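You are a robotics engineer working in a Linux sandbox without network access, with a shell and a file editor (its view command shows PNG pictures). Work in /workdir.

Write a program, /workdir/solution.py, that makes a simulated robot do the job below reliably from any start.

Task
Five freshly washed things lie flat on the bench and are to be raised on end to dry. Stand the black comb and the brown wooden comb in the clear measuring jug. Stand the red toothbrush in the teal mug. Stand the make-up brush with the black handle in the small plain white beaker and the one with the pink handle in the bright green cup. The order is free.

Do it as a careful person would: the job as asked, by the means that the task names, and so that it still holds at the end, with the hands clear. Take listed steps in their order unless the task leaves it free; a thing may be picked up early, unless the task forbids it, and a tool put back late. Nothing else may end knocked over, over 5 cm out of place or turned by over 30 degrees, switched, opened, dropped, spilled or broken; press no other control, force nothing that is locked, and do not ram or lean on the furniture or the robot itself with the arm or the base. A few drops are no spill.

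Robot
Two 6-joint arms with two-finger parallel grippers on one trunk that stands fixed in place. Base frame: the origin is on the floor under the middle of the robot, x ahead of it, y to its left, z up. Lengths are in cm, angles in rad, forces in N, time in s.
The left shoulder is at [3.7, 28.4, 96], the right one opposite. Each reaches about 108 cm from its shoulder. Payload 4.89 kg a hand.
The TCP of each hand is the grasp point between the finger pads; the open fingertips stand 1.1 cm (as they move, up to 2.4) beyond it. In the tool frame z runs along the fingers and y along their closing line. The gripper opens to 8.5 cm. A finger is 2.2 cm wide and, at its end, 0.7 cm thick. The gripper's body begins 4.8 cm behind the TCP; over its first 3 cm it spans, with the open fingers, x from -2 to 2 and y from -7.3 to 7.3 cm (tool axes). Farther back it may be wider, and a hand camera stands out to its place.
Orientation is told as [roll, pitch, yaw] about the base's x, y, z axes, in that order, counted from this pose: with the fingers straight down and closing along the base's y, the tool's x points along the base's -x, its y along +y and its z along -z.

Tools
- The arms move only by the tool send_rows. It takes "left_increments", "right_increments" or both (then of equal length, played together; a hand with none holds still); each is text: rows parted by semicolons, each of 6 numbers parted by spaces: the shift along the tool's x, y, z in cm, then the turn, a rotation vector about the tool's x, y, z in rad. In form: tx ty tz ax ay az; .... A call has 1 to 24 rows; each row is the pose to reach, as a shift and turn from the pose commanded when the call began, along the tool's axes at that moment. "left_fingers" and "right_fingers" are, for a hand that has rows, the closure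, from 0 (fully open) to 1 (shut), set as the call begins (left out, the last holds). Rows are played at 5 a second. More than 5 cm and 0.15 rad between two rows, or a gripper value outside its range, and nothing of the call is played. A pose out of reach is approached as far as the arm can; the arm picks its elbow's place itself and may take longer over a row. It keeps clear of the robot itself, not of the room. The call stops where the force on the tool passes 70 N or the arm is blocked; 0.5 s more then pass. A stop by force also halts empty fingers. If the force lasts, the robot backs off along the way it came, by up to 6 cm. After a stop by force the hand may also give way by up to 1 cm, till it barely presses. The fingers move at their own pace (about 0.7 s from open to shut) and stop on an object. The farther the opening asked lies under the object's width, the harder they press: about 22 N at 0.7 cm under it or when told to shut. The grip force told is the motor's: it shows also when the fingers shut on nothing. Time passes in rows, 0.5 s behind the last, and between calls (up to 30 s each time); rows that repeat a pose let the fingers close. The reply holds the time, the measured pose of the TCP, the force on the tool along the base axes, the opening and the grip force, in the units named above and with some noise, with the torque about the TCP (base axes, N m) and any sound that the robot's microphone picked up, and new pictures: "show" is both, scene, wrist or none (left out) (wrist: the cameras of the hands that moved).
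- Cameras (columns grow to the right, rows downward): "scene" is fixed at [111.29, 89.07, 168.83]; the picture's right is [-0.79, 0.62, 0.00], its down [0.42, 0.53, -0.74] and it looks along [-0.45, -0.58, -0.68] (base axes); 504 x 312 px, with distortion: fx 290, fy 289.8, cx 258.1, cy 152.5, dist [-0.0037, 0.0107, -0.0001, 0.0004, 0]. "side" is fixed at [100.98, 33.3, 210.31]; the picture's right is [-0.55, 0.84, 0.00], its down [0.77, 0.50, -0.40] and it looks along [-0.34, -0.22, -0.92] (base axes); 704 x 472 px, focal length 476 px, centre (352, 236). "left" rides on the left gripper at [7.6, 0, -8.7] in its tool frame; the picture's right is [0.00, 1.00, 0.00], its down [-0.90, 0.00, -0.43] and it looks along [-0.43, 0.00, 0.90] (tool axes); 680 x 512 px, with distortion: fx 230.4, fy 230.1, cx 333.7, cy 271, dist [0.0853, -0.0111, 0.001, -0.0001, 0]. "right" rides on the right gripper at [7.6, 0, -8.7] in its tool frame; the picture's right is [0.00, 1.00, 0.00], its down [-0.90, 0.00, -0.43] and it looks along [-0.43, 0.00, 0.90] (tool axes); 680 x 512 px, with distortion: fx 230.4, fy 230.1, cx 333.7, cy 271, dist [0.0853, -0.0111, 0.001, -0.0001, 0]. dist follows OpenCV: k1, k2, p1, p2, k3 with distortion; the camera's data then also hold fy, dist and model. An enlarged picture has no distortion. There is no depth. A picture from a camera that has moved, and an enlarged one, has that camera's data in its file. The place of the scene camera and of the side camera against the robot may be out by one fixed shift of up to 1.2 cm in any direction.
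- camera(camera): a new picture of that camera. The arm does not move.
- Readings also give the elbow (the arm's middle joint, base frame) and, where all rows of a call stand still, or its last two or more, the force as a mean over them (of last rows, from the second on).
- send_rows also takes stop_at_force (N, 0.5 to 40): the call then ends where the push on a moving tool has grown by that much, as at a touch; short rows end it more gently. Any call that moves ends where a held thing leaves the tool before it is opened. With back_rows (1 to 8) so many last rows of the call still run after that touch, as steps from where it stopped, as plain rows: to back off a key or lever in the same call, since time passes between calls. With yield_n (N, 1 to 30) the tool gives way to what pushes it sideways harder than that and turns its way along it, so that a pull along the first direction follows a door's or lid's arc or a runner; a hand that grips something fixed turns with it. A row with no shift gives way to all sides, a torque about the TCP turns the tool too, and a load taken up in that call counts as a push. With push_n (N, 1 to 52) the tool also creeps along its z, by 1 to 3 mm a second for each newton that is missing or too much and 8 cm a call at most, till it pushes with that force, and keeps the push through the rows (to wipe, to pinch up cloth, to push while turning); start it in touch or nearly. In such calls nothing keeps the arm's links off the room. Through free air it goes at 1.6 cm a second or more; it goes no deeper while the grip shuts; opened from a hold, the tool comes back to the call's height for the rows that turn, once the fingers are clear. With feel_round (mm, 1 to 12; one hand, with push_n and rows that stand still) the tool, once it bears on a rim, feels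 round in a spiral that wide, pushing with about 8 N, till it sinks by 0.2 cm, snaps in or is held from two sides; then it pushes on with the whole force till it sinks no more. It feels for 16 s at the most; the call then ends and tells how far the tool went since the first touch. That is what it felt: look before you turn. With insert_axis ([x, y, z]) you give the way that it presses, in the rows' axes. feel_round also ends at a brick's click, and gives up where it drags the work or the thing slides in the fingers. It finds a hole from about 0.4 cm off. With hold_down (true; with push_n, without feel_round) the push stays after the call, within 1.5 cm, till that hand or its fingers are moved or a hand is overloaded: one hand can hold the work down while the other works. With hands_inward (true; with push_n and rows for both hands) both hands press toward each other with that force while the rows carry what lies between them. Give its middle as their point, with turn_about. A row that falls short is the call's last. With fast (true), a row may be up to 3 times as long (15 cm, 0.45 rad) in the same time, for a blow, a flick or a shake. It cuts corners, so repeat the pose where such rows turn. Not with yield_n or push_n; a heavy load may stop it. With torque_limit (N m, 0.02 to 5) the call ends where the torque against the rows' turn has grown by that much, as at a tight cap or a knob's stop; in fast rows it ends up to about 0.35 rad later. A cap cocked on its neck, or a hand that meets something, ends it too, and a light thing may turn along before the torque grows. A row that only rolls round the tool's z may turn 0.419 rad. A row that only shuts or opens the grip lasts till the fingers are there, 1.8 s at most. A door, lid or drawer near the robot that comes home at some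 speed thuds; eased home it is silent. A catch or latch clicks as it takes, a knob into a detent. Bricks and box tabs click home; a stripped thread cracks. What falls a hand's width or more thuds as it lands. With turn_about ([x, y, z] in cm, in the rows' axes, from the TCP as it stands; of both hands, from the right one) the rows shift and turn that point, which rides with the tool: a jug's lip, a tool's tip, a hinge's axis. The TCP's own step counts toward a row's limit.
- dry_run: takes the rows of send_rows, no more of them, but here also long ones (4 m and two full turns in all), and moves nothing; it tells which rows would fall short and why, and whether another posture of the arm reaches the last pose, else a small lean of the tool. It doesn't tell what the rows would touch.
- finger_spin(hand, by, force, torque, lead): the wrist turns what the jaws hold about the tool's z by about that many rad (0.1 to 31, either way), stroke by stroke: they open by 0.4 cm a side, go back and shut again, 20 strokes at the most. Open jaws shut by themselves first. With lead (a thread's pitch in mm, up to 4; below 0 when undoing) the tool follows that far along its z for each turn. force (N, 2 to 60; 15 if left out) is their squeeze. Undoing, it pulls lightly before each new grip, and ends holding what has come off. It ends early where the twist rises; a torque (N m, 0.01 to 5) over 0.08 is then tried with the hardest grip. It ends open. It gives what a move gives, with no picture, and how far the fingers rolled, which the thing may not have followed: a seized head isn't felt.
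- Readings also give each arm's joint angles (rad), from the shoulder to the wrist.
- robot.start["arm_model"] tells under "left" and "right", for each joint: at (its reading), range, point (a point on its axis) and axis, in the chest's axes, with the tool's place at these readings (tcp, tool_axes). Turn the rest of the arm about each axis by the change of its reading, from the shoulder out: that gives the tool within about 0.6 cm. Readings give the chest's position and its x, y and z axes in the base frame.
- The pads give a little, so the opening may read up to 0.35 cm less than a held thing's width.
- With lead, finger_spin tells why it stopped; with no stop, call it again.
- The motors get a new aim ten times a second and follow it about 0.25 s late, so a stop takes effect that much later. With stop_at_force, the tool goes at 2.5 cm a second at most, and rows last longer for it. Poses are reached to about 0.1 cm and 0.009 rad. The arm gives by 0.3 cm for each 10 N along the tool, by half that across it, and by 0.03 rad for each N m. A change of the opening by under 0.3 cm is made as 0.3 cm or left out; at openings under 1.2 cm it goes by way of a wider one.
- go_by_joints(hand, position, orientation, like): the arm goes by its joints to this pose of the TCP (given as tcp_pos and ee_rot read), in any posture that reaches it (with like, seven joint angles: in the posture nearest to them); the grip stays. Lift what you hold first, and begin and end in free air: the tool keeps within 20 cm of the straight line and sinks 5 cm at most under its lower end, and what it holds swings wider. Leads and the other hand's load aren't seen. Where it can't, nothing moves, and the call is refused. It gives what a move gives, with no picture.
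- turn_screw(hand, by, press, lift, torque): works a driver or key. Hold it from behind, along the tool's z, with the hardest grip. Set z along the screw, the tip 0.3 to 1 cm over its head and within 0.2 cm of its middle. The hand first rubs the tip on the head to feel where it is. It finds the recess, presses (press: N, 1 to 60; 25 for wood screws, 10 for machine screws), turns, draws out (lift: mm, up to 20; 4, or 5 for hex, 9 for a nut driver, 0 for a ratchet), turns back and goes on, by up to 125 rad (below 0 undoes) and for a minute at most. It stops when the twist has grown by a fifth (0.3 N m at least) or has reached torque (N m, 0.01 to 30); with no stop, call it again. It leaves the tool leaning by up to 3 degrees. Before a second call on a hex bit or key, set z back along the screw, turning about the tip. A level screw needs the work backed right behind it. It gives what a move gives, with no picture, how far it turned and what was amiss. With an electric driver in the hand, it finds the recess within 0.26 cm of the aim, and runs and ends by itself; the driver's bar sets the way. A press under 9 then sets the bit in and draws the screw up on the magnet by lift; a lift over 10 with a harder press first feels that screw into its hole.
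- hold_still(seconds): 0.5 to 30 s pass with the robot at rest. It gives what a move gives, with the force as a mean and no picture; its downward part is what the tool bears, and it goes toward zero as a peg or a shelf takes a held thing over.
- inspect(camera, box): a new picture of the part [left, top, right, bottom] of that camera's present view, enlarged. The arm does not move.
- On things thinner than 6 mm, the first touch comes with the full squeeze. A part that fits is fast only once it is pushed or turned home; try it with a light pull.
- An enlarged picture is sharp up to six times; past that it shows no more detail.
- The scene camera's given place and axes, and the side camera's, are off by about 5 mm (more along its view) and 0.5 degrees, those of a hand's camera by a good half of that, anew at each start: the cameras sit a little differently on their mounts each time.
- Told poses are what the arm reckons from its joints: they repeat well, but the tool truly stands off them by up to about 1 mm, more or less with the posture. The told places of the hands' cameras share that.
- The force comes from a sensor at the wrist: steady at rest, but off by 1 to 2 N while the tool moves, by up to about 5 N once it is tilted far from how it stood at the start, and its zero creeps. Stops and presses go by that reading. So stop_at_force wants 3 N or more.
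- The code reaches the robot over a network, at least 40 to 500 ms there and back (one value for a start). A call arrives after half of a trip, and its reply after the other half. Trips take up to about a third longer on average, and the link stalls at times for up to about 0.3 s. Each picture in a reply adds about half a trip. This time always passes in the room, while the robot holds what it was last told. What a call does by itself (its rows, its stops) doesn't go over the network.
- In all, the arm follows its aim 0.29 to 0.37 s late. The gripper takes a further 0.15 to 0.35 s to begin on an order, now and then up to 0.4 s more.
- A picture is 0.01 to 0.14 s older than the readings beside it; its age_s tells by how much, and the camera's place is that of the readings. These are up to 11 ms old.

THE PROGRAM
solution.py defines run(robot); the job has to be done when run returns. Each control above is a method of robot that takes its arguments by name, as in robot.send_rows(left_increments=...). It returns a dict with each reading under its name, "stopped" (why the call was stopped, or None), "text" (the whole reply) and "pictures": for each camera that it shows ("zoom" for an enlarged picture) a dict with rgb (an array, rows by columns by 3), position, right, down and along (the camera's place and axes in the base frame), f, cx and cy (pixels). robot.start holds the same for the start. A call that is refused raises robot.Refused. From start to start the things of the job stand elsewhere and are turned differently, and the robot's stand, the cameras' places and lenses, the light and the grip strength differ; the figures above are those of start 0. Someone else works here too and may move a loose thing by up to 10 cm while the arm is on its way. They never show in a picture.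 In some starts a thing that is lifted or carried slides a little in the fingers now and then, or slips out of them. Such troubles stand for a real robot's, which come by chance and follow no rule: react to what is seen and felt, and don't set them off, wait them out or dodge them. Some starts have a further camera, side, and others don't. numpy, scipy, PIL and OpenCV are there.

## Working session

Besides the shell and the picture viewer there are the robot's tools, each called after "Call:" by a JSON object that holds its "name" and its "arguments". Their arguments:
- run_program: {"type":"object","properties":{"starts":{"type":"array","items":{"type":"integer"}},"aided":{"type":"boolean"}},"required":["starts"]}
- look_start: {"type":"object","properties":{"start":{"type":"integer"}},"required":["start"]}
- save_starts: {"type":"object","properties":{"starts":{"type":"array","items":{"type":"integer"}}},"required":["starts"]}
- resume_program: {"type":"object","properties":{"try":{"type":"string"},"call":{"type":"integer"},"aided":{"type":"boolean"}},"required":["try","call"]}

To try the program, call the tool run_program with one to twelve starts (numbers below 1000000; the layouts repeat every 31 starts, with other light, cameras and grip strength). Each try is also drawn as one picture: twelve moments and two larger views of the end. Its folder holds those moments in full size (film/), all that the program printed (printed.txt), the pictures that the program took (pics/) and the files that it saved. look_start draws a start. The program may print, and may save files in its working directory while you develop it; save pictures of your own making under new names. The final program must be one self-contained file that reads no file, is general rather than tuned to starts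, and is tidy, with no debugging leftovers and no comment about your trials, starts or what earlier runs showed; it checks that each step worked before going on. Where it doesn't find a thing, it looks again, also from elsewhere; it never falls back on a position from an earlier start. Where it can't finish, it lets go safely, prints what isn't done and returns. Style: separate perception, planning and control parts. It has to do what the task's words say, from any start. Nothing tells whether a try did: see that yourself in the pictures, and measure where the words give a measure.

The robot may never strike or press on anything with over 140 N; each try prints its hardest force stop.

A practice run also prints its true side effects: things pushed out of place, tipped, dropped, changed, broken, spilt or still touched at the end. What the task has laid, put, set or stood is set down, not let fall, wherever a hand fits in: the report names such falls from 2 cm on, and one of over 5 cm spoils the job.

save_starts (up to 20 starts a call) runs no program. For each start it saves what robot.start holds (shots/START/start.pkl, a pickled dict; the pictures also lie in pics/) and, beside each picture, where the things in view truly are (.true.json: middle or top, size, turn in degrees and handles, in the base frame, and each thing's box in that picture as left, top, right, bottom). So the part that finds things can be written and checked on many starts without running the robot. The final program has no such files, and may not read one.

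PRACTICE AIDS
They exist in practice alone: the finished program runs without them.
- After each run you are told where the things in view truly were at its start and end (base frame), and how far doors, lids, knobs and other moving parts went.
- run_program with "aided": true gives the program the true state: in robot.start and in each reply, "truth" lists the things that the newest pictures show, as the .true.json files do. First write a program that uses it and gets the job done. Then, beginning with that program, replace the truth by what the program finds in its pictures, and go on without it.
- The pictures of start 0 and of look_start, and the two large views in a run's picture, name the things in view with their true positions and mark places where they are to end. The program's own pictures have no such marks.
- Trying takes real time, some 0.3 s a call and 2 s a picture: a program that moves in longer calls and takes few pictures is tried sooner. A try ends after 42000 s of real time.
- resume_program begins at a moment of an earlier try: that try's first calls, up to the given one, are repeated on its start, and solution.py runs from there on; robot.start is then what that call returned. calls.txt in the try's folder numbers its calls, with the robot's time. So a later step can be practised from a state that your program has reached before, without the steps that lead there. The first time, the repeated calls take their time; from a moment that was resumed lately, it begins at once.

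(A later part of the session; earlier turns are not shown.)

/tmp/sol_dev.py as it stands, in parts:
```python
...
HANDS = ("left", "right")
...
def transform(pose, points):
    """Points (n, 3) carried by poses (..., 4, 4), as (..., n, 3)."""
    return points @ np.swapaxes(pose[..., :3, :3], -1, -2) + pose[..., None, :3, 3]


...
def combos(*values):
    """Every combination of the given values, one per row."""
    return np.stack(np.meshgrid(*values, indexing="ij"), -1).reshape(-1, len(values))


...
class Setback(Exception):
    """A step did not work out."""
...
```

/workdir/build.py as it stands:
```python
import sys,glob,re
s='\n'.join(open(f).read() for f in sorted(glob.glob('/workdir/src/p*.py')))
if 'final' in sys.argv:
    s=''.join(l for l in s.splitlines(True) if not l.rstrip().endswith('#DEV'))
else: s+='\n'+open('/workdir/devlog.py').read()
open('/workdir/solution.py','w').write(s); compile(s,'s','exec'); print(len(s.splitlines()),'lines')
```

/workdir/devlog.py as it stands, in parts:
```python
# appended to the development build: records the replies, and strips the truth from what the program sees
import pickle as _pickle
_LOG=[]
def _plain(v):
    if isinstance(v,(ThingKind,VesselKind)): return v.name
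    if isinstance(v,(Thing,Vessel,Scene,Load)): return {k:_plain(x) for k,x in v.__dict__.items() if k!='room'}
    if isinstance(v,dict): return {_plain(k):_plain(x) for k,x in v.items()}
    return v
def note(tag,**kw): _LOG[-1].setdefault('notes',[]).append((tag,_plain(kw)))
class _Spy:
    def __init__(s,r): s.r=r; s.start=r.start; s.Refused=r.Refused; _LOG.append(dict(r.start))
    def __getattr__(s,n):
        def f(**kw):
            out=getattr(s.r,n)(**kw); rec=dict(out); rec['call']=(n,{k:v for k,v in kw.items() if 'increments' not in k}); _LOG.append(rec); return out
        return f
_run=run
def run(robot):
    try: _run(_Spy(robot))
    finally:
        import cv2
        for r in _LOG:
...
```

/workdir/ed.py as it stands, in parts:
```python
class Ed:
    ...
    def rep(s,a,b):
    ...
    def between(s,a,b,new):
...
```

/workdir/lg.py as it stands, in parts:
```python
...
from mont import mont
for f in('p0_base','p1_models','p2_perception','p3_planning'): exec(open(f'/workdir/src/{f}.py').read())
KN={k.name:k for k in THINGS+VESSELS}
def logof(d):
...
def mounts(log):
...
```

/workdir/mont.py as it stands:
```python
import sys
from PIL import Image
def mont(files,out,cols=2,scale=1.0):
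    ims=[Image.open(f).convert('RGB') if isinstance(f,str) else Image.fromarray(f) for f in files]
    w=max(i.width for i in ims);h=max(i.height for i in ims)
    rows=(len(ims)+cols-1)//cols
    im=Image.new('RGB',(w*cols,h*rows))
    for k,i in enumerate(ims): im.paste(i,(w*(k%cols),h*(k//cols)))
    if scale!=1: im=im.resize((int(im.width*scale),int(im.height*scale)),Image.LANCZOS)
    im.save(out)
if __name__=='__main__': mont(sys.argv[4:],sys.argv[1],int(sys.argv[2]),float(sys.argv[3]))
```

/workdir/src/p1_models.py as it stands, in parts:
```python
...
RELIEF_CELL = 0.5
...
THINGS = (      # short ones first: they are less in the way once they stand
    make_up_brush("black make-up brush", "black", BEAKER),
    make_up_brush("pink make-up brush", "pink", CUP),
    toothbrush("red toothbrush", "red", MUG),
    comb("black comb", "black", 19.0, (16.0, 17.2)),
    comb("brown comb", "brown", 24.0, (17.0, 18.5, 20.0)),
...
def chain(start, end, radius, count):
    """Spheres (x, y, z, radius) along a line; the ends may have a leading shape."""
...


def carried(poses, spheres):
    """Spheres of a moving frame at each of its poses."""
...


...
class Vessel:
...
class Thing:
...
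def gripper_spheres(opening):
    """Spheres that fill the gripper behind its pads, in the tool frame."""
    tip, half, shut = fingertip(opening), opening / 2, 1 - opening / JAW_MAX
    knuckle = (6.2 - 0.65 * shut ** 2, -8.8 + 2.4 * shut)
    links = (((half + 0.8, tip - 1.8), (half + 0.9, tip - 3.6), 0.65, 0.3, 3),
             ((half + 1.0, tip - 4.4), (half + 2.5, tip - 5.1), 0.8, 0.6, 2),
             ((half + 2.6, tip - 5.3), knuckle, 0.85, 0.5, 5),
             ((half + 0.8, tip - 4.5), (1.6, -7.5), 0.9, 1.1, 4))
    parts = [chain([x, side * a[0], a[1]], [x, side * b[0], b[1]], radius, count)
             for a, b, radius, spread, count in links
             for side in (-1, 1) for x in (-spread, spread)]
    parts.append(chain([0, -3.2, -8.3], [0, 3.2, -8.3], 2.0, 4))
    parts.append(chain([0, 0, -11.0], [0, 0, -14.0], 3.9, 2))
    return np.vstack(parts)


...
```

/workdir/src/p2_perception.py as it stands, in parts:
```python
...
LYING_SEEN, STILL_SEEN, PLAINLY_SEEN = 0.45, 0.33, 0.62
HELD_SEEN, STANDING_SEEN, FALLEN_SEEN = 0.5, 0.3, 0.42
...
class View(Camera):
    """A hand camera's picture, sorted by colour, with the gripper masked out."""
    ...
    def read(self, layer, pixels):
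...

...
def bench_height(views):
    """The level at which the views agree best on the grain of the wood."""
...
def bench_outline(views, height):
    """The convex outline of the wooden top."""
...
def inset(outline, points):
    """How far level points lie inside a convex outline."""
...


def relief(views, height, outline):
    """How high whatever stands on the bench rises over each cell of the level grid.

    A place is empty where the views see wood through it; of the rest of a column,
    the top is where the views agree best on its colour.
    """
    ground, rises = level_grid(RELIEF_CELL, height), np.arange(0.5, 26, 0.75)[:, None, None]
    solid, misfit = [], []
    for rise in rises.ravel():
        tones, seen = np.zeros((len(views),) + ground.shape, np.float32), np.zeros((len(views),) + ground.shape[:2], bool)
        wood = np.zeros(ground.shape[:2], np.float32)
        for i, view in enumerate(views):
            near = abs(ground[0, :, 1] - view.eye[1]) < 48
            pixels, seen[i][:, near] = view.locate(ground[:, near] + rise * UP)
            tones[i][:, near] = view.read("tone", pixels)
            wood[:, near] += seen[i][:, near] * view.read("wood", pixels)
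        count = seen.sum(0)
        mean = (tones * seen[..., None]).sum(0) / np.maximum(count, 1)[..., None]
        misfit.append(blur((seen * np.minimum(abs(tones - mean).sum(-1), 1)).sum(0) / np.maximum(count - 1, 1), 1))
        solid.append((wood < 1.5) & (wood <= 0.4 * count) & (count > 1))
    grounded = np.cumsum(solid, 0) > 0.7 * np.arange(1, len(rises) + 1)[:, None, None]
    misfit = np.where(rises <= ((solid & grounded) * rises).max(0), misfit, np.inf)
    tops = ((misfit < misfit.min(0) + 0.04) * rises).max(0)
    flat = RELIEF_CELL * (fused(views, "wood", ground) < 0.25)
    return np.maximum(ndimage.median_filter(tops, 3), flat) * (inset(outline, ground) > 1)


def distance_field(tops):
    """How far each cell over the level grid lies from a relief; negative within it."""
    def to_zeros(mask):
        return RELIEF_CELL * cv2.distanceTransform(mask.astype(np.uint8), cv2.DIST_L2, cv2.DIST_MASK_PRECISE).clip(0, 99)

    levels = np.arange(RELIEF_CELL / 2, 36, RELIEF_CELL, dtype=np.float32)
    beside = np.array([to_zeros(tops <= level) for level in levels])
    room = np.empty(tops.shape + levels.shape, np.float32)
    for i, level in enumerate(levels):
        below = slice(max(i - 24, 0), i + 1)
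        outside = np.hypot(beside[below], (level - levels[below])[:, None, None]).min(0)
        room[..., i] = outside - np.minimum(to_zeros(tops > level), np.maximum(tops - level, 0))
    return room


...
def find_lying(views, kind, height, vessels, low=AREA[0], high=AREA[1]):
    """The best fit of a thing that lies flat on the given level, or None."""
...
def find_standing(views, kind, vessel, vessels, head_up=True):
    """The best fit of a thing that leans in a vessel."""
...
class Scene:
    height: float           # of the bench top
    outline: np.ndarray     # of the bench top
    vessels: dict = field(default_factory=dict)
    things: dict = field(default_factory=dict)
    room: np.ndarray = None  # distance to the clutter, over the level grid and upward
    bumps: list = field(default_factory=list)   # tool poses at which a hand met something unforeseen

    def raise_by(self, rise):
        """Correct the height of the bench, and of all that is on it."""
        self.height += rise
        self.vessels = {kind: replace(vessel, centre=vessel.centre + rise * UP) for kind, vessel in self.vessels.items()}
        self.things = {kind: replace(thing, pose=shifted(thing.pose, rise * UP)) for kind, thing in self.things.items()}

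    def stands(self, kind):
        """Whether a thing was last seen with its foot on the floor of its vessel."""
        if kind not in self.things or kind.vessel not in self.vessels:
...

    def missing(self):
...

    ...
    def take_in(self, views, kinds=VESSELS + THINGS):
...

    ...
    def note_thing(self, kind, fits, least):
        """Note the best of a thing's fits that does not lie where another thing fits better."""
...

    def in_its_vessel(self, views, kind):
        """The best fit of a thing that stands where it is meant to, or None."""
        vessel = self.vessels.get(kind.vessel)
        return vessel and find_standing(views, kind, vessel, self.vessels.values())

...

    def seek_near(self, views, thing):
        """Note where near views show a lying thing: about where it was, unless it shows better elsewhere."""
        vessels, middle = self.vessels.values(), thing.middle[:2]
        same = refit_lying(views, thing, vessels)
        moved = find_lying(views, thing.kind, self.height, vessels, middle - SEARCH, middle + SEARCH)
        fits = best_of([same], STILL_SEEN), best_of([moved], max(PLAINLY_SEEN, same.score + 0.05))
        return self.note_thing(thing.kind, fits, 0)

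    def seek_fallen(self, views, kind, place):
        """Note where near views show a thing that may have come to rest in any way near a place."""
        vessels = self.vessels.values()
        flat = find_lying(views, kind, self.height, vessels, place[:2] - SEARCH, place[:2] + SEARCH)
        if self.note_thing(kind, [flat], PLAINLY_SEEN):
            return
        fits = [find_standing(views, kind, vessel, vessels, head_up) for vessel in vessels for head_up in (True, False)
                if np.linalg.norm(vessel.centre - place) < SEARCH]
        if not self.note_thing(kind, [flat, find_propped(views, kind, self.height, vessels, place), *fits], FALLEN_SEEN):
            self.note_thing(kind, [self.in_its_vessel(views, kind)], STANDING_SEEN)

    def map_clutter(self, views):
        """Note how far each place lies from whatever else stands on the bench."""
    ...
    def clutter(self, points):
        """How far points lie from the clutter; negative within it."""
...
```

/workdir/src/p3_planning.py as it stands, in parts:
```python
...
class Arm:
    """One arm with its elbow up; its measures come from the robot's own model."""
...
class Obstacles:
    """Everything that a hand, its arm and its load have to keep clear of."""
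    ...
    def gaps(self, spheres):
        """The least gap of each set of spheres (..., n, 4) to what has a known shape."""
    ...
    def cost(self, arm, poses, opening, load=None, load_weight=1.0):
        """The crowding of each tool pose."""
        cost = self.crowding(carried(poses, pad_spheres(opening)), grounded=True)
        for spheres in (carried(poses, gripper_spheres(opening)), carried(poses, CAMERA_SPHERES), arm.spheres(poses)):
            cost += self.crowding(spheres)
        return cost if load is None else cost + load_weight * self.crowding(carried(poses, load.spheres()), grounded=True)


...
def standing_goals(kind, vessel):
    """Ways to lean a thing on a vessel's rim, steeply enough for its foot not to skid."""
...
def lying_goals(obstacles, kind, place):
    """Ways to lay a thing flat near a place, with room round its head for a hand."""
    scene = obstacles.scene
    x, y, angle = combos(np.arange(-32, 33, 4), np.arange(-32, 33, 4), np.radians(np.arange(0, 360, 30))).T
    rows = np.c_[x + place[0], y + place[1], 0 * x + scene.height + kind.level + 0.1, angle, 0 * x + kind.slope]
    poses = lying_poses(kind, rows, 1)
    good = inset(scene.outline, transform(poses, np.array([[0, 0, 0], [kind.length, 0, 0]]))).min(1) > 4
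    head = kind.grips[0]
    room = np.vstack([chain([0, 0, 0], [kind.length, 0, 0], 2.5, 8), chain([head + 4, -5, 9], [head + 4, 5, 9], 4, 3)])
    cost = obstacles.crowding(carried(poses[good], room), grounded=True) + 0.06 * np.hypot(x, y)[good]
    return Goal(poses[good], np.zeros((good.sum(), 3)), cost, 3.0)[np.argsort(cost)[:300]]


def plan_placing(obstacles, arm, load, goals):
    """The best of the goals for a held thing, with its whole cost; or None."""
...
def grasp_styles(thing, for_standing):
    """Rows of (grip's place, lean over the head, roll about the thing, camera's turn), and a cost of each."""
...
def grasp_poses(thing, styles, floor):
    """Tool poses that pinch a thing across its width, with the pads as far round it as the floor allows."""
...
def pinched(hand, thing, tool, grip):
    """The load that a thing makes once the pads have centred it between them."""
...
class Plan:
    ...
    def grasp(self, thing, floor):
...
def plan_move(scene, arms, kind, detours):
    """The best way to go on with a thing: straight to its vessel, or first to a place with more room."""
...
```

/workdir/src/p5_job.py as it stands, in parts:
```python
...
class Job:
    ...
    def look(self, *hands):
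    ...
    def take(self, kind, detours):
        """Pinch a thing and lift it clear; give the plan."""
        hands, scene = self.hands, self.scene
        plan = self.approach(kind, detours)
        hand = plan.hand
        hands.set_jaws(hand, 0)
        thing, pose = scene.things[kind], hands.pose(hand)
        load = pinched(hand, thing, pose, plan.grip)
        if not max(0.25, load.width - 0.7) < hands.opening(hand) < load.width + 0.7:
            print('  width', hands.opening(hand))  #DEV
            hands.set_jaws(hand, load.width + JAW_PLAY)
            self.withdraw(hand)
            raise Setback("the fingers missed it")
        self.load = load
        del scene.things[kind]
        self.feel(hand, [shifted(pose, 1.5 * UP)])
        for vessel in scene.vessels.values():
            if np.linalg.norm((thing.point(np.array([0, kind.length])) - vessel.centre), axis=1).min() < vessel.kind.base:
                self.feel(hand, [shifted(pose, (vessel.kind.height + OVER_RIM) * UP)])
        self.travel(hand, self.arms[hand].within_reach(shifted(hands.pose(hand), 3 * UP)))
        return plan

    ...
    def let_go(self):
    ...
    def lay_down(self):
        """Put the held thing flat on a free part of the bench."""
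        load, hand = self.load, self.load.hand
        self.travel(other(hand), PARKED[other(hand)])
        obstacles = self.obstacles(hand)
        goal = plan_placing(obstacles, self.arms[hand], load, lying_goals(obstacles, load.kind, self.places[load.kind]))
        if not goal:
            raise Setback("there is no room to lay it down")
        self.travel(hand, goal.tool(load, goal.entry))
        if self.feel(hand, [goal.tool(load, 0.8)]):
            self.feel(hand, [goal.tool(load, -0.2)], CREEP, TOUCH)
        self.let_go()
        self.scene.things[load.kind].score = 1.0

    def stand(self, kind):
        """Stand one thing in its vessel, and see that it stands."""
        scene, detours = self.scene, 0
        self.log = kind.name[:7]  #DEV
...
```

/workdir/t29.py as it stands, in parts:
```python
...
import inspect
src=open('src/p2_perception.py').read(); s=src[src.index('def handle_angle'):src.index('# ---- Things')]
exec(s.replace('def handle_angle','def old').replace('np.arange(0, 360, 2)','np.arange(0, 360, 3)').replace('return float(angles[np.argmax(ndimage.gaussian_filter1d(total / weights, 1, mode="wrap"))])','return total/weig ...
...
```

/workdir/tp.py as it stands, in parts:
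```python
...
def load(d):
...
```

```bash
cd /workdir && cat t46.py; cat ed.py; timeout 550 python3 t46.py runs/012* runs/015* runs/016* runs/018* 2>&1 | cut -c1-200
```

```text
exec(open('/workdir/lg.py').read())
for d in sorted(glob.glob('runs/01[0-9]_start*')):
    if not glob.glob(d+'/log2.pkl'): continue
    log=pickle.load(open(d+'/log2.pkl','rb'))
    for i,r in enumerate(log):
        for t,n in r.get('notes',[]):
            if t=='slip':
                h=n['hand']; j=max(k for k in range(1,i) if log[k]['call'][1].get(h+'_fingers')==1.0)
                P=np.array([log[k][h+'_tcp_pos'] for k in range(j,i+1)]); k=KN[n['kind']]
                after=[x for q in log[i+1:i+16] if q['pictures'] for x in [true_thing(q,k,P[-1])] if x]
                print(d[5:],n['kind'][:8],'t %.0f'%(r['time']-log[j]['time']),'rise %.0f'%(P[-1,2]-P[0,2]),'level %.0f'%np.linalg.norm((P[-1]-P[0])[:2]),'from',P[0].round(),'landed',after and (after[-1]['centre'],after[-1]['tilt']))
class Ed:
    def __init__(s,p): s.p=f'/workdir/src/{p}.py'; s.s=open(s.p).read()
    def rep(s,a,b):
        assert s.s.count(a)==1,(s.s.count(a),a); s.s=s.s.replace(a,b); return s
    def between(s,a,b,new):
        i=s.s.index(a); j=s.s.index(b,i) if b else len(s.s); s.s=s.s[:i]+new+s.s[j:]; return s
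    def __enter__(s): return s
    def __exit__(s,t,*a):
        if t is None: open(s.p,'w').write(s.s)
011_start16 black co t 16 rise 13 level 4 from [76. 38. 89.] landed ([74.5, 35.0, 86.2], 0)
012_start69 red toot t 12 rise 16 level 0 from [ 64. -59.  89.] landed ([67.4, -61.4, 86.7], 0)
012_start72 red toot t 4 rise 4 level 0 from [ 67. -50.  89.] landed ([69.8, -45.2, 86.7], 0)
012_start73 red toot t 4 rise 4 level 0 from [ 74. -56.  89.] landed ([68.6, -55.1, 86.7], 0)
012_start73 red toot t 14 rise 16 level 1 from [ 74. -56.  89.] landed ([70.9, -55.1, 86.7], 0)
012_start73 brown co t 13 rise 10 level 3 from [55. 31. 89.] landed ([62.4, 32.9, 86.2], 180)
015_start75 black co t 15 rise 10 level 0 from [70. 54. 89.] landed ([76.1, 49.3, 86.2], 0)
015_start76 red toot t 4 rise 5 level 0 from [ 84. -52.  89.] landed ([80.7, -48.3, 86.7], 0)
015_start76 brown co t 4 rise 4 level 0 from [69. 50. 89.] landed ([69.1, 42.4, 86.2], 0)
015_start87 red toot t 3 rise 5 level 0 from [ 84. -66.  89.] landed ([84.2, -61.7, 86.7], 0)
015_start87 brown co t 13 rise 37 level 0 from [68. 43. 89.] landed ([70.6, 51.7, 86.2], 0)
016_start89 black co t 8 rise 17 level 0 from [78. 47. 88.] landed ([76.2, 49.0, 86.2], 0)
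016_start89 brown co t 13 rise 35 level 1 from [64. 46. 89.] landed ([64.2, 37.8, 86.2], 0)
016_start89 brown co t 11 rise 15 level 0 from [64. 46. 89.] landed ([65.6, 40.4, 86.2], 0)
016_start90 black co t 14 rise 21 level 0 from [69. 42. 89.] landed ([74.3, 35.3, 86.2], 0)
017_start100 pink mak t 15 rise 22 level 14 from [ 86. -10.  89.] landed ([83.1, -11.6, 86.5], 169)
017_start100 red toot t 17 rise 24 level 33 from [ 64. -59.  89.] landed ([61.1, -23.6, 94.8], 62)
017_start93 red toot t 26 rise 13 level 35 from [ 63. -58.  89.] landed ([64.8, -25.0, 93.9], 50)
017_start94 black ma t 29 rise 9 level 19 from [ 91. -15.  89.] landed ([85.5, -30.8, 93.4], 62)
017_start94 brown co t 21 rise 35 level 28 from [65. 48. 89.] landed ([78.4, 37.4, 86.2], 0)
017_start94 brown co t 4 rise 4 level 0 from [79. 46. 89.] landed ([78.4, 37.9, 86.2], 0)
017_start95 pink mak t 21 rise 18 level 14 from [ 91. -15.  89.] landed ([76.9, -1.8, 93.9], 79)
017_start96 red toot t 22 rise 24 level 24 from [ 67. -59.  89.] landed ([88.9, -38.2, 86.7], 0)
017_start96 red toot t 13 rise 19 level 0 from [ 72. -54.  89.] landed ([71.6, -52.8, 86.7], 0)
017_start96 black co t 5 rise 14 level 0 from [70. 49. 89.] landed ([68.4, 56.5, 86.2], 180)
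017_start96 black co t 4 rise 4 level 0 from [68. 49. 89.] landed ([68.2, 56.1, 86.5], 170)
017_start97 black ma t 11 rise 23 level 3 from [ 87. -10.  90.] landed ([93.9, -6.0, 86.6], 135)
017_start97 red toot t 16 rise 29 level 17 from [ 74. -66.  89.] landed ([79.0, -42.2, 86.7], 90)
017_start97 brown co t 16 rise 36 level 28 from [65. 55. 89.] landed ([71.1, 36.6, 86.6], 2)
017_start97 red toot t 4 rise 5 level 0 from [ 83. -45.  89.] landed ([79.1, -42.7, 86.7], 90)
017_start97 red toot t 14 rise 21 level 5 from [ 82. -45.  89.] landed ([84.5, -34.9, 86.7], 0)
017_start98 pink mak t 33 rise 10 level 40 from [ 91. -20.  89.] landed ([67.4, 13.3, 92.5], 48)
017_start98 red toot t 7 rise 13 level 0 from [ 76. -67.  89.] landed ([70.0, -65.1, 86.7], 90)
017_start99 black ma t 20 rise 19 level 14 from [ 86. -10.  89.] landed ([91.2, -6.0, 87.0], 9)
017_start99 black co t 16 rise 36 level 33 from [79. 68. 89.] landed ([78.2, 30.2, 89.6], 158)
018_start101 black co t 14 rise 19 level 0 from [71. 59. 89.] landed ([69.4, 51.3, 86.2], 0)
018_start106 red toot t 15 rise 28 level 1 from [ 76. -62.  89.] landed ([80.4, -61.6, 86.7], 0)
018_start108 black co t 14 rise 17 level 0 from [70. 43. 89.] landed ([70.7, 51.1, 86.2], 0)
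018_start108 black co t 17 rise 36 level 9 from [70. 43. 89.] landed ([62.6, 38.3, 86.2], 180)
018_start97 black ma t 10 rise 15 level 31 from [86. -2. 89.] landed ([91.2, -6.0, 87.0], 9)
018_start97 black co t 15 rise 30 level 0 from [75. 53. 89.] landed ([75.1, 45.0, 86.2], 0)
```

```bash
cd /workdir && cat > e11.py <<'E'
from ed import Ed
with Ed('p1_models') as e:
    e.rep('''    parts.append(chain([0, 0, -11.0], [0, 0, -14.0], 3.9, 2))
''','''    parts.append(chain([0, 0, -11.0], [0, 0, -14.0], 3.9, 2))
    parts.append(combos([-4.3], [-0.8, 0.8], [-9.2, -10.8], [1.35]))    # the plug, opposite the camera
''')
with Ed('p3_planning') as e:
    e.rep('''    """Ways to lay a thing flat near a place, with room round its head for a hand."""''',
          '''    """Ways to lay a thing flat near a place, away from the bench's edge and with room round its head for a hand."""''')
    e.rep('''    good = inset(scene.outline, transform(poses, np.array([[0, 0, 0], [kind.length, 0, 0]]))).min(1) > 4
''','''    margin = inset(scene.outline, transform(poses, np.array([[0, 0, 0], [kind.length, 0, 0]]))).min(1)
    good = margin > 4
''')
    e.rep('''grounded=True) + 0.06 * np.hypot(x, y)[good]
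''','''grounded=True)
    cost += (0.06 * np.hypot(x, y) + 10 * np.exp(-margin.clip(0) / 5))[good]
''')
with Ed('p2_perception') as e:
    e.rep('''    bumps: list = field(default_factory=list)   # tool poses at which a hand met something unforeseen
''','''    bumps: list = field(default_factory=list)   # tool poses at which a hand met something unforeseen
    put: set = field(default_factory=set)       # things that were last let go in their vessels
''')
    e.between('''    def in_its_vessel(self''','''    def seek_near(self''','''    def seek_standing(self, views, kind):
        """Note a thing if the views show it in its vessel; a faint sign will do where it was put there."""
        vessel = self.vessels.get(kind.vessel)
        standing = vessel and find_standing(views, kind, vessel, self.vessels.values())
        print('  st', kind.name[:7], standing and round(standing.score, 2))  #DEV
        return self.note_thing(kind, [standing], STANDING_SEEN if kind in self.put else FALLEN_SEEN)

    def seek_thing(self, views, kind):
        """Note where the views show a thing: in its vessel or flat on the bench."""
        stood = self.stands(kind)
        self.things.pop(kind, None)
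        if stood and self.seek_standing(views, kind):
            return
        lying = self.note_thing(kind, [find_lying(views, kind, self.height, self.vessels.values())], LYING_SEEN)
        if not lying and not stood:
            self.seek_standing(views, kind)

''')
    e.rep('''            self.note_thing(kind, [self.in_its_vessel(views, kind)], STANDING_SEEN)
''','''            self.seek_standing(views, kind)
''')
    e.rep("""        print('  st', kind.name[:7], standing and round(standing.score, 2))  #DEV\n""","")
with Ed('p5_job') as e:
    e.rep('''        del scene.things[kind]
''','''        del scene.things[kind]
        scene.put.discard(kind)
''')
    e.rep('''        self.let_go()
        standing = scene.in_its_vessel(self.look(*HANDS), kind)
        print(self.log, 'st %.2f' % (standing.score if standing else 0))  #DEV
        if not scene.note_thing(kind, [standing], STANDING_SEEN):
            raise Setback("it does not show in its vessel")
''','''        self.let_go()
        scene.put.add(kind)
        if not scene.seek_standing(self.look(*HANDS), kind):
            raise Setback("it does not show in its vessel")
        print(self.log, 'st %.2f' % scene.things[kind].score)  #DEV
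''')
with open('devlog.py') as f: s=f.read()
s=s.replace("if k!='room'}","if k not in('room','put')}"); open('devlog.py','w').write(s)
E
python3 e11.py && python3 build.py && cat > t49.py <<'E'
exec(open('/workdir/lg.py').read())
# plans for all things after the first survey, one start per layout
seen={}
for d in sorted(glob.glob('runs/01[2-8]_start*'),reverse=True):
    lay=int(d.split('start')[1])%31
    if lay not in seen and glob.glob(d+'/log2.pkl'): seen[lay]=d
part=int(sys.argv[1])
for lay,d in sorted(seen.items())[part::2]:
    log=logof(d); m=mounts(log); sw=[i for i,r in enumerate(log) if len(r['pictures'])==2 and i][:5]
    views=[View(log[j],h,m[h]) for j in sw for h in HANDS]; arms={h:Arm(log[0],h) for h in HANDS}
    H=bench_height(views); sc=Scene(H,bench_outline(views,H)); sc.take_in(views); sc.map_clutter(views); sc.raise_by(86.03-H)
    pickle.dump((sc.height,sc.outline,{k.name:(v.centre,v.handles) for k,v in sc.vessels.items()},{k.name:t.pose for k,t in sc.things.items()},sc.room.astype(np.float16),{k:log[0][k] for k in('arm_model','chest position')}),open(f'/workdir/scenes/{lay}.pkl','wb'))
    print(lay,d,len(sc.missing()),flush=True); del log,views
E
mkdir -p scenes; (python3 t49.py 0 > a.txt 2>&1 &) ; timeout 570 python3 t49.py 1 > b.txt 2>&1; cat a.txt b.txt
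```

```text
1977 lines
0 runs/017_start93 0
2 runs/017_start95 0
4 runs/018_start97 0
6 runs/017_start99 0
8 runs/018_start101 0
10 runs/018_start103 0
12 runs/018_start105 0
14 runs/018_start107 0
17 runs/015_start79 0
19 runs/015_start81 0
24 runs/015_start86 0
26 runs/016_start88 0
28 runs/016_start90 0
1 runs/017_start94 0
3 runs/017_start96 0
5 runs/017_start98 0
7 runs/017_start100 0
9 runs/018_start102 0
11 runs/018_start104 0
13 runs/018_start106 0
15 runs/018_start108 0
18 runs/015_start80 0
23 runs/016_start85 0
25 runs/015_start87 0
27 runs/016_start89 0
29 runs/016_start91 0
```

```bash
cd /workdir && sleep 20; cat > t50.py <<'E'
exec(open('/workdir/lg.py').read())
def load_scene(lay):
    H,o,V,T,room,st=pickle.load(open(f'/workdir/scenes/{lay}.pkl','rb'))
    sc=Scene(H,o,{KN[k]:Vessel(KN[k],c,h) for k,(c,h) in V.items()},{KN[k]:Thing(KN[k],p) for k,p in T.items()},room.astype(np.float32))
    return sc,{h:Arm(st,h) for h in HANDS}
if __name__=='__main__':
  for lay in sorted(int(f.split('/')[-1][:-4]) for f in glob.glob('/workdir/scenes/*.pkl'))[int(sys.argv[1])::2]:
    sc,arms=load_scene(lay); out=[]
    for k in THINGS:
        p=plan_move(sc,arms,k,0)
        out.append('%s%s%2.0f/%4.1f'%(p.hand[0],' ' if p.for_standing else 'D',np.degrees(p.style[1]),p.cost) if p else 'none')
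        if p and p.for_standing:
            th=sc.things[k]; ld=pinched(p.hand,th,p.grasp(th,sc.height),p.grip); g=plan_placing(Obstacles(sc,k),arms[p.hand],ld,standing_goals(k,sc.vessels[k.vessel]))
            sc.things[k]=Thing(k,g.pose)
        else: del sc.things[k]
    print(lay,'edge %.0f'%sc.outline[:,0].min(),' | '.join(out),flush=True)
E
(python3 t50.py 0 > a.txt 2>&1 &) ; timeout 540 python3 t50.py 1 > b.txt 2>&1; sleep 8; cat a.txt b.txt | sort -n
```

```text
0 edge 58 r 36/ 9.1 | r 28/ 5.0 | r 36/ 3.1 | l 36/ 2.6 | l 12/ 8.6
1 edge 63 r 28/ 9.4 | r 28/ 5.1 | r 28/ 3.5 | l 36/ 2.9 | l 36/ 2.4
2 edge 58 r 36/ 8.6 | r 36/ 4.5 | r 36/ 3.1 | l 20/ 5.6 | l 36/ 3.2
3 edge 53 r 28/11.5 | r 36/ 4.8 | r 36/ 3.1 | l 36/ 3.4 | l 36/ 2.3
4 edge 58 r 44/10.6 | r 36/ 4.3 | r 36/ 3.1 | l 36/ 2.6 | l 36/ 2.3
5 edge 58 r 36/ 8.8 | r 28/ 4.3 | r 36/ 3.1 | l 36/ 2.6 | l 20/ 5.2
6 edge 58 r 36/ 8.9 | r 36/ 4.5 | r 36/ 4.2 | l 20/ 6.2 | l 36/ 2.8
7 edge 53 r 36/ 8.5 | r 28/ 4.9 | r 36/ 5.6 | l 28/ 4.5 | l 36/ 2.4
8 edge 58 r 28/ 9.1 | r 28/ 4.9 | r 36/ 3.1 | l 36/ 2.6 | l 28/ 3.6
9 edge 63 rD15/ 5.1 | r 36/ 6.7 | r 36/ 3.1 | l 36/ 2.9 | l 36/ 2.9
10 edge 54 r 36/ 8.7 | r 36/ 4.3 | r 36/ 3.1 | l 36/ 2.7 | l 36/ 2.5
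11 edge 53 r 36/ 8.6 | r 36/ 4.4 | r 36/ 3.2 | l 28/ 3.5 | r 36/ 2.5
12 edge 54 r 36/ 9.1 | r 28/ 4.6 | r 36/ 3.1 | l 36/ 2.7 | l 36/ 2.3
13 edge 63 rD15/ 4.0 | r 28/ 4.8 | r 36/ 3.1 | l 36/ 2.6 | l 28/ 4.4
14 edge 63 rD15/ 7.5 | r 28/ 5.8 | r 20/ 5.1 | l 36/ 2.6 | l 28/ 2.5
15 edge 53 r 36/ 8.6 | r 36/ 4.5 | r 28/ 3.6 | l 28/ 3.6 | l 28/ 2.5
17 edge 58 r 28/10.1 | r 36/ 4.5 | r 36/ 3.1 | l 20/ 6.4 | l 36/ 3.8
18 edge 54 r 36/ 8.7 | r 36/ 4.3 | r 20/ 5.9 | lD 0/ 3.1 | l 28/ 2.3
19 edge 53 r 36/ 8.7 | r 36/ 4.5 | r 36/ 3.3 | l 28/ 3.6 | l 36/ 2.3
23 edge 58 r 36/ 8.8 | r 36/ 4.4 | r 28/ 3.4 | l 36/ 2.8 | l 36/ 3.0
24 edge 63 r 36/ 8.6 | r 28/ 5.0 | r 28/ 3.6 | lD15/ 2.0 | l 28/ 2.3
25 edge 63 r 36/ 9.1 | r 36/ 4.7 | r 36/ 3.7 | l 36/ 2.8 | l 36/ 2.5
26 edge 63 rD 0/ 6.1 | r 36/ 6.3 | r 36/ 5.6 | l 36/ 2.7 | l 28/ 3.2
27 edge 58 r 36/ 8.8 | r 28/ 4.9 | r 36/ 3.1 | lD15/ 2.4 | l 28/ 2.3
28 edge 63 r 36/ 8.5 | r 28/ 5.0 | r 36/ 3.1 | l 36/ 2.9 | l 36/ 2.8
29 edge 54 r 36/ 8.6 | r 28/ 4.7 | r 28/ 4.5 | l 20/10.3 | l 20/ 7.4
30 edge 58 r 36/ 8.6 | r 36/ 3.9 | r 36/ 5.6 | l 36/ 3.1 | l 36/ 2.9
```

```bash
cd /workdir && cat > t51.py <<'E'
import sys; sys.argv=['x']; 
from t50 import *
sc,arms=load_scene(4)
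for y in np.arange(-16,-33,-1.):
    print(y,' '.join('%4.1f'%max([z for z in np.arange(0.25,20,.5) if sc.clutter(np.array([x,y,86.03+z]))<=0]+[0]) for x in np.arange(85,96,1.)))
k=THINGS[0]; th=sc.things[k]; ob=Obstacles(sc,k); st,lk=grasp_styles(th,True); T=grasp_poses(th,st,sc.height)
for s,l,t in zip(st,lk,T):
    if s[3]==0 and abs(s[2])<0.22:
        G=carried(t,gripper_spheres(3.3)); 
        print(np.degrees(s[1:3]).round(),'like %.1f'%l,'gap %.1f'%ob.gaps(G),'clut %.1f'%(sc.clutter(G[:,:3])-G[:,3]).min(),'cost %.1f'%ob.cost(arms['right'],t[None],3.3)[0])
E
python3 t51.py
```

```text
-16.0  0.0  0.0  0.0  0.0  0.0  0.0  0.0  0.0  0.0  0.0  0.0
-17.0  0.0  0.0  0.0  0.0  0.0  0.0  0.0  0.0  0.0  0.0  0.0
-18.0  0.0  0.0  0.0  0.0  0.0  0.2  0.0  0.0  0.0  0.0  0.0
-19.0  0.0  0.0  0.0  0.0  0.2  2.2  2.2  0.8  0.2  0.0  0.0
-20.0  0.0  0.0  0.0  0.0  0.2  2.2  2.2  0.8  0.2  0.0  0.0
-21.0  0.0  0.0  0.0  0.0  0.2  2.2  2.2  0.8  0.2  0.0  0.0
-22.0  0.0  0.0  0.0  0.0  0.0  0.0  0.0  0.0  0.0  0.0  0.0
-23.0  0.0  0.0  0.0  0.0  0.0  0.0  0.2  0.0  0.0  0.0  0.0
-24.0  0.0  0.0  0.0  0.0  0.0  3.8  3.8  3.8  0.8  0.0  0.0
-25.0  0.0  0.0  0.0  0.0  0.0  3.8  3.8  3.8  0.8  0.2  0.0
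-26.0  0.0  0.0  0.0  0.0  0.0  0.2  3.8  3.8  2.2  0.8  0.0
-27.0  0.0  0.0  0.0  0.0  0.0  0.0  0.0  0.8  0.8  0.2  0.0
-28.0  0.0  0.0  0.0  0.0  0.2  0.2  0.0  0.0  0.0  0.0  0.0
-29.0  0.0  0.0  0.0  0.0  0.2  3.8  5.2  2.8  0.0  0.0  0.0
-30.0  0.0  0.0  0.0  0.0  0.2  3.8  5.2  2.8  0.2  0.0  0.0
-31.0  0.0  0.0  0.0  0.0  0.2  4.8  5.2  2.8  0.2  0.0  0.0
-32.0  0.0  0.0  0.0  0.2  0.2  3.8  3.8  2.8  0.2  0.0  0.0
[  0. -12.] like 4.1 gap 0.5 clut 4.8 cost 6.5
[ 0. -6.] like 2.9 gap 0.7 clut 5.3 cost 5.5
[0. 0.] like 2.6 gap 0.6 clut 5.5 cost 5.5
[0. 6.] like 2.9 gap -0.2 clut 6.2 cost 15.1
[ 0. 12.] like 4.1 gap -0.9 clut 6.3 cost 43.5
[ 12. -12.] like 2.3 gap 0.5 clut 4.8 cost 6.5
[12. -6.] like 1.2 gap 0.7 clut 5.2 cost 5.3
[12.  0.] like 0.8 gap 0.2 clut 5.7 cost 9.6
[12.  6.] like 1.2 gap -0.7 clut 6.3 cost 33.2
[12. 12.] like 2.3 gap -0.9 clut 6.3 cost 44.0
[ 20. -12.] like 1.7 gap 0.5 clut 4.9 cost 6.6
[20. -6.] like 0.6 gap 0.7 clut 5.3 cost 5.6
[20.  0.] like 0.2 gap 0.1 clut 5.6 cost 10.9
[20.  6.] like 0.6 gap -0.7 clut 6.3 cost 36.6
[20. 12.] like 1.7 gap -0.9 clut 6.5 cost 45.6
[ 28. -12.] like 1.5 gap 0.5 clut 4.7 cost 6.4
[28. -6.] like 0.4 gap 0.6 clut 5.4 cost 5.7
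[28.  0.] like 0.0 gap 0.1 clut 5.5 cost 10.2
[28.  6.] like 0.4 gap -0.7 clut 5.8 cost 35.4
[28. 12.] like 1.5 gap -1.0 clut 6.5 cost 52.1
[ 36. -12.] like 1.8 gap 0.5 clut 4.2 cost 6.9
[36. -6.] like 0.6 gap 0.6 clut 4.2 cost 5.8
[36.  0.] like 0.2 gap 0.3 clut 4.3 cost 8.3
[36.  6.] like 0.6 gap -0.4 clut 5.2 cost 20.8
[36. 12.] like 1.8 gap -1.0 clut 5.4 cost 54.0
[ 44. -12.] like 2.4 gap 0.4 clut 3.2 cost 7.7
[44. -6.] like 1.3 gap 0.6 clut 2.8 cost 6.4
[44.  0.] like 0.9 gap 0.7 clut 2.9 cost 5.5
[44.  6.] like 1.3 gap 0.2 clut 3.6 cost 9.7
[44. 12.] like 2.4 gap -0.3 clut 4.1 cost 18.6
```

```bash
cd /workdir && cat > t52.py <<'E'
import sys,json; sys.argv=['x']
from t50 import *
from collections import defaultdict
R=defaultdict(list)
for f in sorted(glob.glob('/workdir/scenes/*.pkl')):
    lay=int(f.split('/')[-1][:-4]); sc,arms=load_scene(lay)
    tr={}
    for g in glob.glob(f'/workdir/shots/{lay}/pics/*.true.json'):
        j=json.load(open(g)); j=j if isinstance(j,list) else j.get('things',[])
        for x in j:
            if 'foot_top_z' in x and 'centre' in x: tr[(x['name'],tuple(x['centre']))]=x
    for x in tr.values():
        c=np.array(x['centre']); top=x['foot_top_z'][1]-86
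        if c[0]>104 or abs(c[1])>80 or x['foot_top_z'][0]<85 or x['foot_top_z'][0]>88: continue
        R[x['name']].append((top,sc.clutter(np.r_[c[:2],86+top][None])[0],max(x['size'][:2])))
for n,v in sorted(R.items()):
    v=np.array(v); print('%-32s n%3d top %4.1f size %4.1f  gap at top: med %5.1f max %5.1f'%(n,len(v),np.median(v[:,0]),np.median(v[:,2]),np.median(v[:,1]),v[:,1].max()))
E
python3 t52.py
```

```text
bench jug                        n 26 top 14.5 size 17.3  gap at top: med  18.5 max  25.4
comb                             n 54 top  0.5 size 21.5  gap at top: med  14.2 max  25.0
heated roller                    n 42 top  6.1 size  3.2  gap at top: med   1.5 max   4.0
make-up brush                    n 54 top  2.4 size 14.8  gap at top: med   6.4 max   9.0
rinsing beaker                   n 26 top  8.0 size  6.4  gap at top: med  20.3 max  29.2
tooth mug                        n 26 top 10.0 size  7.2  gap at top: med  19.9 max  28.0
toothbrush                       n 27 top  1.5 size 18.0  gap at top: med  15.1 max  28.2
ultraviolet steriliser box       n  3 top  5.0 size 26.2  gap at top: med  -3.6 max  -1.6
weighing cup                     n 24 top  7.5 size  8.0  gap at top: med  19.2 max  28.2
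```

```bash
cd /workdir && cat > t53.py <<'E'
exec(open('/workdir/lg.py').read())
import inspect
src=open('src/p2_perception.py').read(); i=src.index('def relief'); j=src.index('def distance_field')
exec(src[i:j].replace("    return np.maximum(ndimage","    return ((solid & grounded) * rises).max(0), tops, np.maximum(ndimage"))
import json
for d in sys.argv[1:]:
    lay=int(d.split('start')[1])%31
    log=logof(d); m=mounts(log); sw=[i for i,r in enumerate(log) if len(r['pictures'])==2 and i][:5]
    views=[View(log[j],h,m[h]) for j in sw for h in HANDS]
    H=bench_height(views); o=bench_outline(views,H)
    pickle.dump(relief(views,H,o),open(f'scenes/relief{lay}.p','wb'))
E
(python3 t53.py runs/018_start97 runs/017_start93 runs/018_start102 runs/018_start107 &) ; python3 t53.py runs/018_start106 runs/016_start88 runs/017_start96 runs/017_start94; sleep 5; python3 - <<'E'
import pickle,cv2,numpy as np
ims=[]
for lay in (4,0,9,14):
    h,t,f=pickle.load(open(f'/workdir/scenes/relief{lay}.p','rb'))
    row=[cv2.resize(cv2.applyColorMap((np.clip(a[40:150,20:260],0,15)*17).astype(np.uint8),cv2.COLORMAP_TURBO)[::-1,::-1],None,fx=2.5,fy=2.5,interpolation=cv2.INTER_NEAREST) for a in (h,f)]
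    ims.append(np.hstack(row))
cv2.imwrite('/workdir/v.png',np.vstack(ims))
h,t,f=pickle.load(open(f'/workdir/scenes/relief4.p','rb'))
np.set_printoptions(linewidth=200,precision=1)
print(h[90:103,138:152]); print(t[90:103,138:152])
E
```

```text
[[ 0.   0.   0.   0.   0.   0.   0.   0.   0.   0.   0.   0.   0.   0. ]
 [ 0.   0.   0.   0.   0.   0.   0.   0.   0.   0.   0.   0.   0.   0. ]
 [ 0.   0.   0.   0.   0.   0.   0.   0.   0.   0.   0.   0.   0.   0. ]
 [ 0.   0.   0.   0.   0.   8.8  8.8  8.   0.5  0.   0.   0.   0.   0. ]
 [ 0.   0.   0.   0.   8.8  8.   7.2  8.   8.   8.   5.8  0.   0.   0. ]
 [ 8.8  8.   0.   8.   8.8  9.5  9.5  8.8  8.  10.2  8.   0.   0.   0. ]
 [ 0.   0.   0.   6.5  6.5  9.5  9.5  8.   8.   8.   8.   0.   0.   0. ]
 [ 2.8  0.   0.   3.5  6.5  8.8  7.2  7.2  7.2  7.2  6.5  0.   0.   0. ]
 [ 5.   0.   0.   2.8  5.8  6.5  6.5  6.5  6.5  6.5  0.   0.   0.   0. ]
 [ 4.2  0.   0.   2.   2.   5.8  5.8  5.8  5.8  5.   0.   0.   0.   0. ]
 [ 0.   0.   0.   1.2  1.2  0.5  1.2  5.   2.   2.   0.   0.   0.   0. ]
 [ 0.   0.   0.   0.   1.2  0.5  1.2  1.2  1.2  0.   0.   0.   0.   0. ]
 [ 0.   2.8  0.   0.   0.   0.5  0.5  0.5  0.   0.   0.   0.   0.   0. ]]
[[0.  0.  0.  0.  0.  0.  0.  0.  0.  0.  0.  0.  0.  0. ]
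 [0.  0.  0.  0.  0.  0.  0.  0.  0.  0.  0.  0.  0.  0. ]
 [0.  0.  0.  0.  0.  0.  0.  0.  0.  0.  0.  0.  0.  0. ]
 [0.  0.  0.  0.  0.  0.5 0.5 0.5 0.5 0.  0.  0.  0.  0. ]
 [0.  0.  0.  0.  0.5 0.5 0.5 0.5 0.5 0.5 0.5 0.  0.  0. ]
 [0.5 0.5 0.  0.5 5.8 2.8 2.8 2.  4.2 4.2 5.8 0.  0.  0. ]
 [0.  0.  0.  0.5 5.8 2.8 2.  2.  2.  5.8 5.8 0.  0.  0. ]
 [0.5 0.  0.  0.5 5.8 5.8 5.8 1.2 0.5 5.8 6.5 0.  0.  0. ]
 [3.5 0.  0.  2.  5.8 5.8 5.8 5.8 5.8 5.8 0.  0.  0.  0. ]
 [3.5 0.  0.  1.2 2.  5.8 5.8 5.8 5.8 5.  0.  0.  0.  0. ]
 [0.  0.  0.  1.2 1.2 0.5 1.2 5.  2.  2.  0.  0.  0.  0. ]
 [0.  0.  0.  0.  1.2 0.5 1.2 1.2 1.2 0.  0.  0.  0.  0. ]
 [0.  2.8 0.  0.  0.  0.5 0.5 0.5 0.  0.  0.  0.  0.  0. ]]
```

View /workdir/v.png

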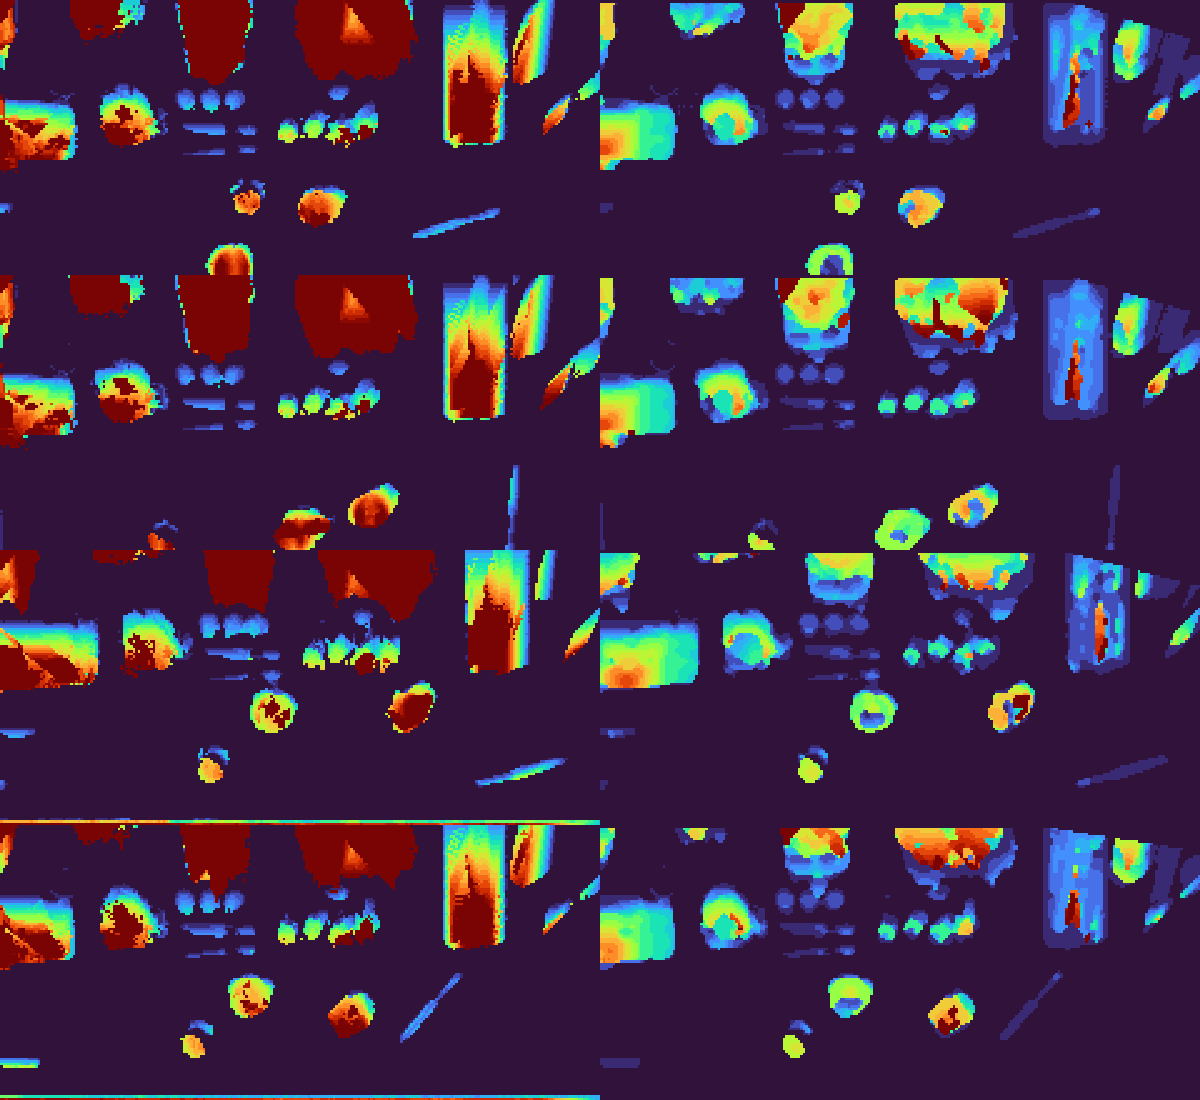

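```bash
cd /workdir && python3 - <<'E'
from ed import Ed
with Ed('p2_perception') as e:
    e.rep('''        tops = np.maximum(ndimage.grey_opening(tops, 3), np.minimum(tops, RELIEF_CELL))
''','''        filled = ndimage.grey_closing(tops, 5) * (tops > 0)     # hollow things count as full
        tops = np.maximum(ndimage.grey_opening(filled, 3), np.minimum(tops, RELIEF_CELL))
''')
E
(python3 t49.py 0 > a.txt 2>&1 &) ; timeout 560 python3 t49.py 1 > b.txt 2>&1; sleep 15; python3 t52.py | grep roller
```

```text
heated roller                    n 42 top  6.1 size  3.2  gap at top: med   1.1 max   2.6
```

```bash
cd /workdir && (python3 t50.py 0 > a.txt 2>&1 &) ; timeout 540 python3 t50.py 1 > b.txt 2>&1; sleep 8; cat a.txt b.txt | sort -n
```

```text
0 edge 58 r 36/ 9.3 | r 28/ 5.0 | r 36/ 3.1 | l 36/ 2.6 | l 20/11.2
1 edge 63 r 28/ 9.5 | r 28/ 5.2 | r 28/ 3.5 | l 36/ 2.9 | l 36/ 2.4
2 edge 58 r 36/ 8.7 | r 28/ 4.8 | r 36/ 3.1 | l 20/ 5.6 | l 36/ 3.2
3 edge 53 r 28/11.5 | r 36/ 4.8 | r 36/ 3.1 | l 36/ 3.4 | l 36/ 2.3
4 edge 58 r 28/11.4 | r 28/ 5.1 | r 36/ 3.1 | l 36/ 2.6 | l 36/ 2.3
5 edge 58 r 36/ 8.8 | r 28/ 4.6 | r 36/ 3.1 | l 36/ 2.6 | l 20/ 5.4
6 edge 58 r 36/ 9.0 | r 36/ 4.5 | r 36/ 4.2 | l 20/ 6.2 | l 36/ 2.8
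7 edge 53 r 36/ 8.4 | r 36/ 4.5 | r 36/ 5.6 | l 28/ 4.5 | l 36/ 2.4
8 edge 58 r 28/ 9.3 | r 28/ 5.0 | r 36/ 3.1 | l 36/ 2.6 | l 28/ 3.6
9 edge 63 rD15/ 5.1 | r 28/ 9.2 | r 36/ 3.1 | l 36/ 2.9 | l 36/ 2.9
10 edge 54 r 36/ 8.8 | r 28/ 4.8 | r 36/ 3.1 | l 36/ 2.7 | l 36/ 2.5
11 edge 53 r 36/ 8.7 | r 36/ 4.5 | r 36/ 3.2 | l 28/ 3.5 | r 36/ 2.5
12 edge 54 r 36/ 9.1 | r 28/ 4.6 | r 36/ 3.1 | l 36/ 2.7 | l 36/ 2.3
13 edge 63 rD15/ 4.0 | r 28/ 4.8 | r 36/ 3.1 | l 36/ 2.6 | l 28/ 4.4
14 edge 63 rD15/ 7.5 | r 28/ 5.8 | r 20/ 5.1 | l 36/ 2.6 | l 28/ 2.5
15 edge 53 r 36/ 8.6 | r 28/ 4.6 | r 28/ 3.6 | l 28/ 3.6 | l 28/ 2.5
17 edge 58 r 28/10.1 | r 28/ 4.6 | r 36/ 3.1 | l 20/ 6.4 | l 36/ 3.8
18 edge 54 r 36/ 8.7 | r 36/ 4.3 | r 20/ 5.9 | lD 0/ 3.1 | l 28/ 2.3
19 edge 53 r 36/ 8.7 | r 36/ 4.5 | r 36/ 3.3 | l 28/ 3.8 | l 36/ 2.3
23 edge 58 r 36/ 8.9 | r 28/ 4.8 | r 28/ 3.4 | l 36/ 2.8 | l 36/ 3.0
24 edge 63 r 36/ 8.6 | r 28/ 5.0 | r 28/ 3.6 | lD15/ 2.0 | l 28/ 2.3
25 edge 63 r 36/ 9.2 | r 28/ 5.4 | r 36/ 3.7 | l 36/ 2.8 | l 36/ 2.5
26 edge 63 rD 0/ 6.1 | r 36/ 6.3 | r 36/ 5.6 | l 36/ 2.7 | l 28/ 3.2
27 edge 58 r 36/ 8.8 | r 28/ 4.6 | r 36/ 3.1 | lD-15/ 2.5 | l 28/ 2.3
28 edge 63 r 36/ 8.5 | r 28/ 5.0 | r 36/ 3.1 | l 36/ 2.9 | l 36/ 2.8
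29 edge 54 r 36/ 8.6 | r 28/ 5.0 | r 28/ 4.5 | l 20/10.3 | l 20/ 7.4
30 edge 58 r 36/ 8.6 | r 36/ 4.2 | r 36/ 5.6 | l 36/ 3.2 | l 36/ 2.9
```

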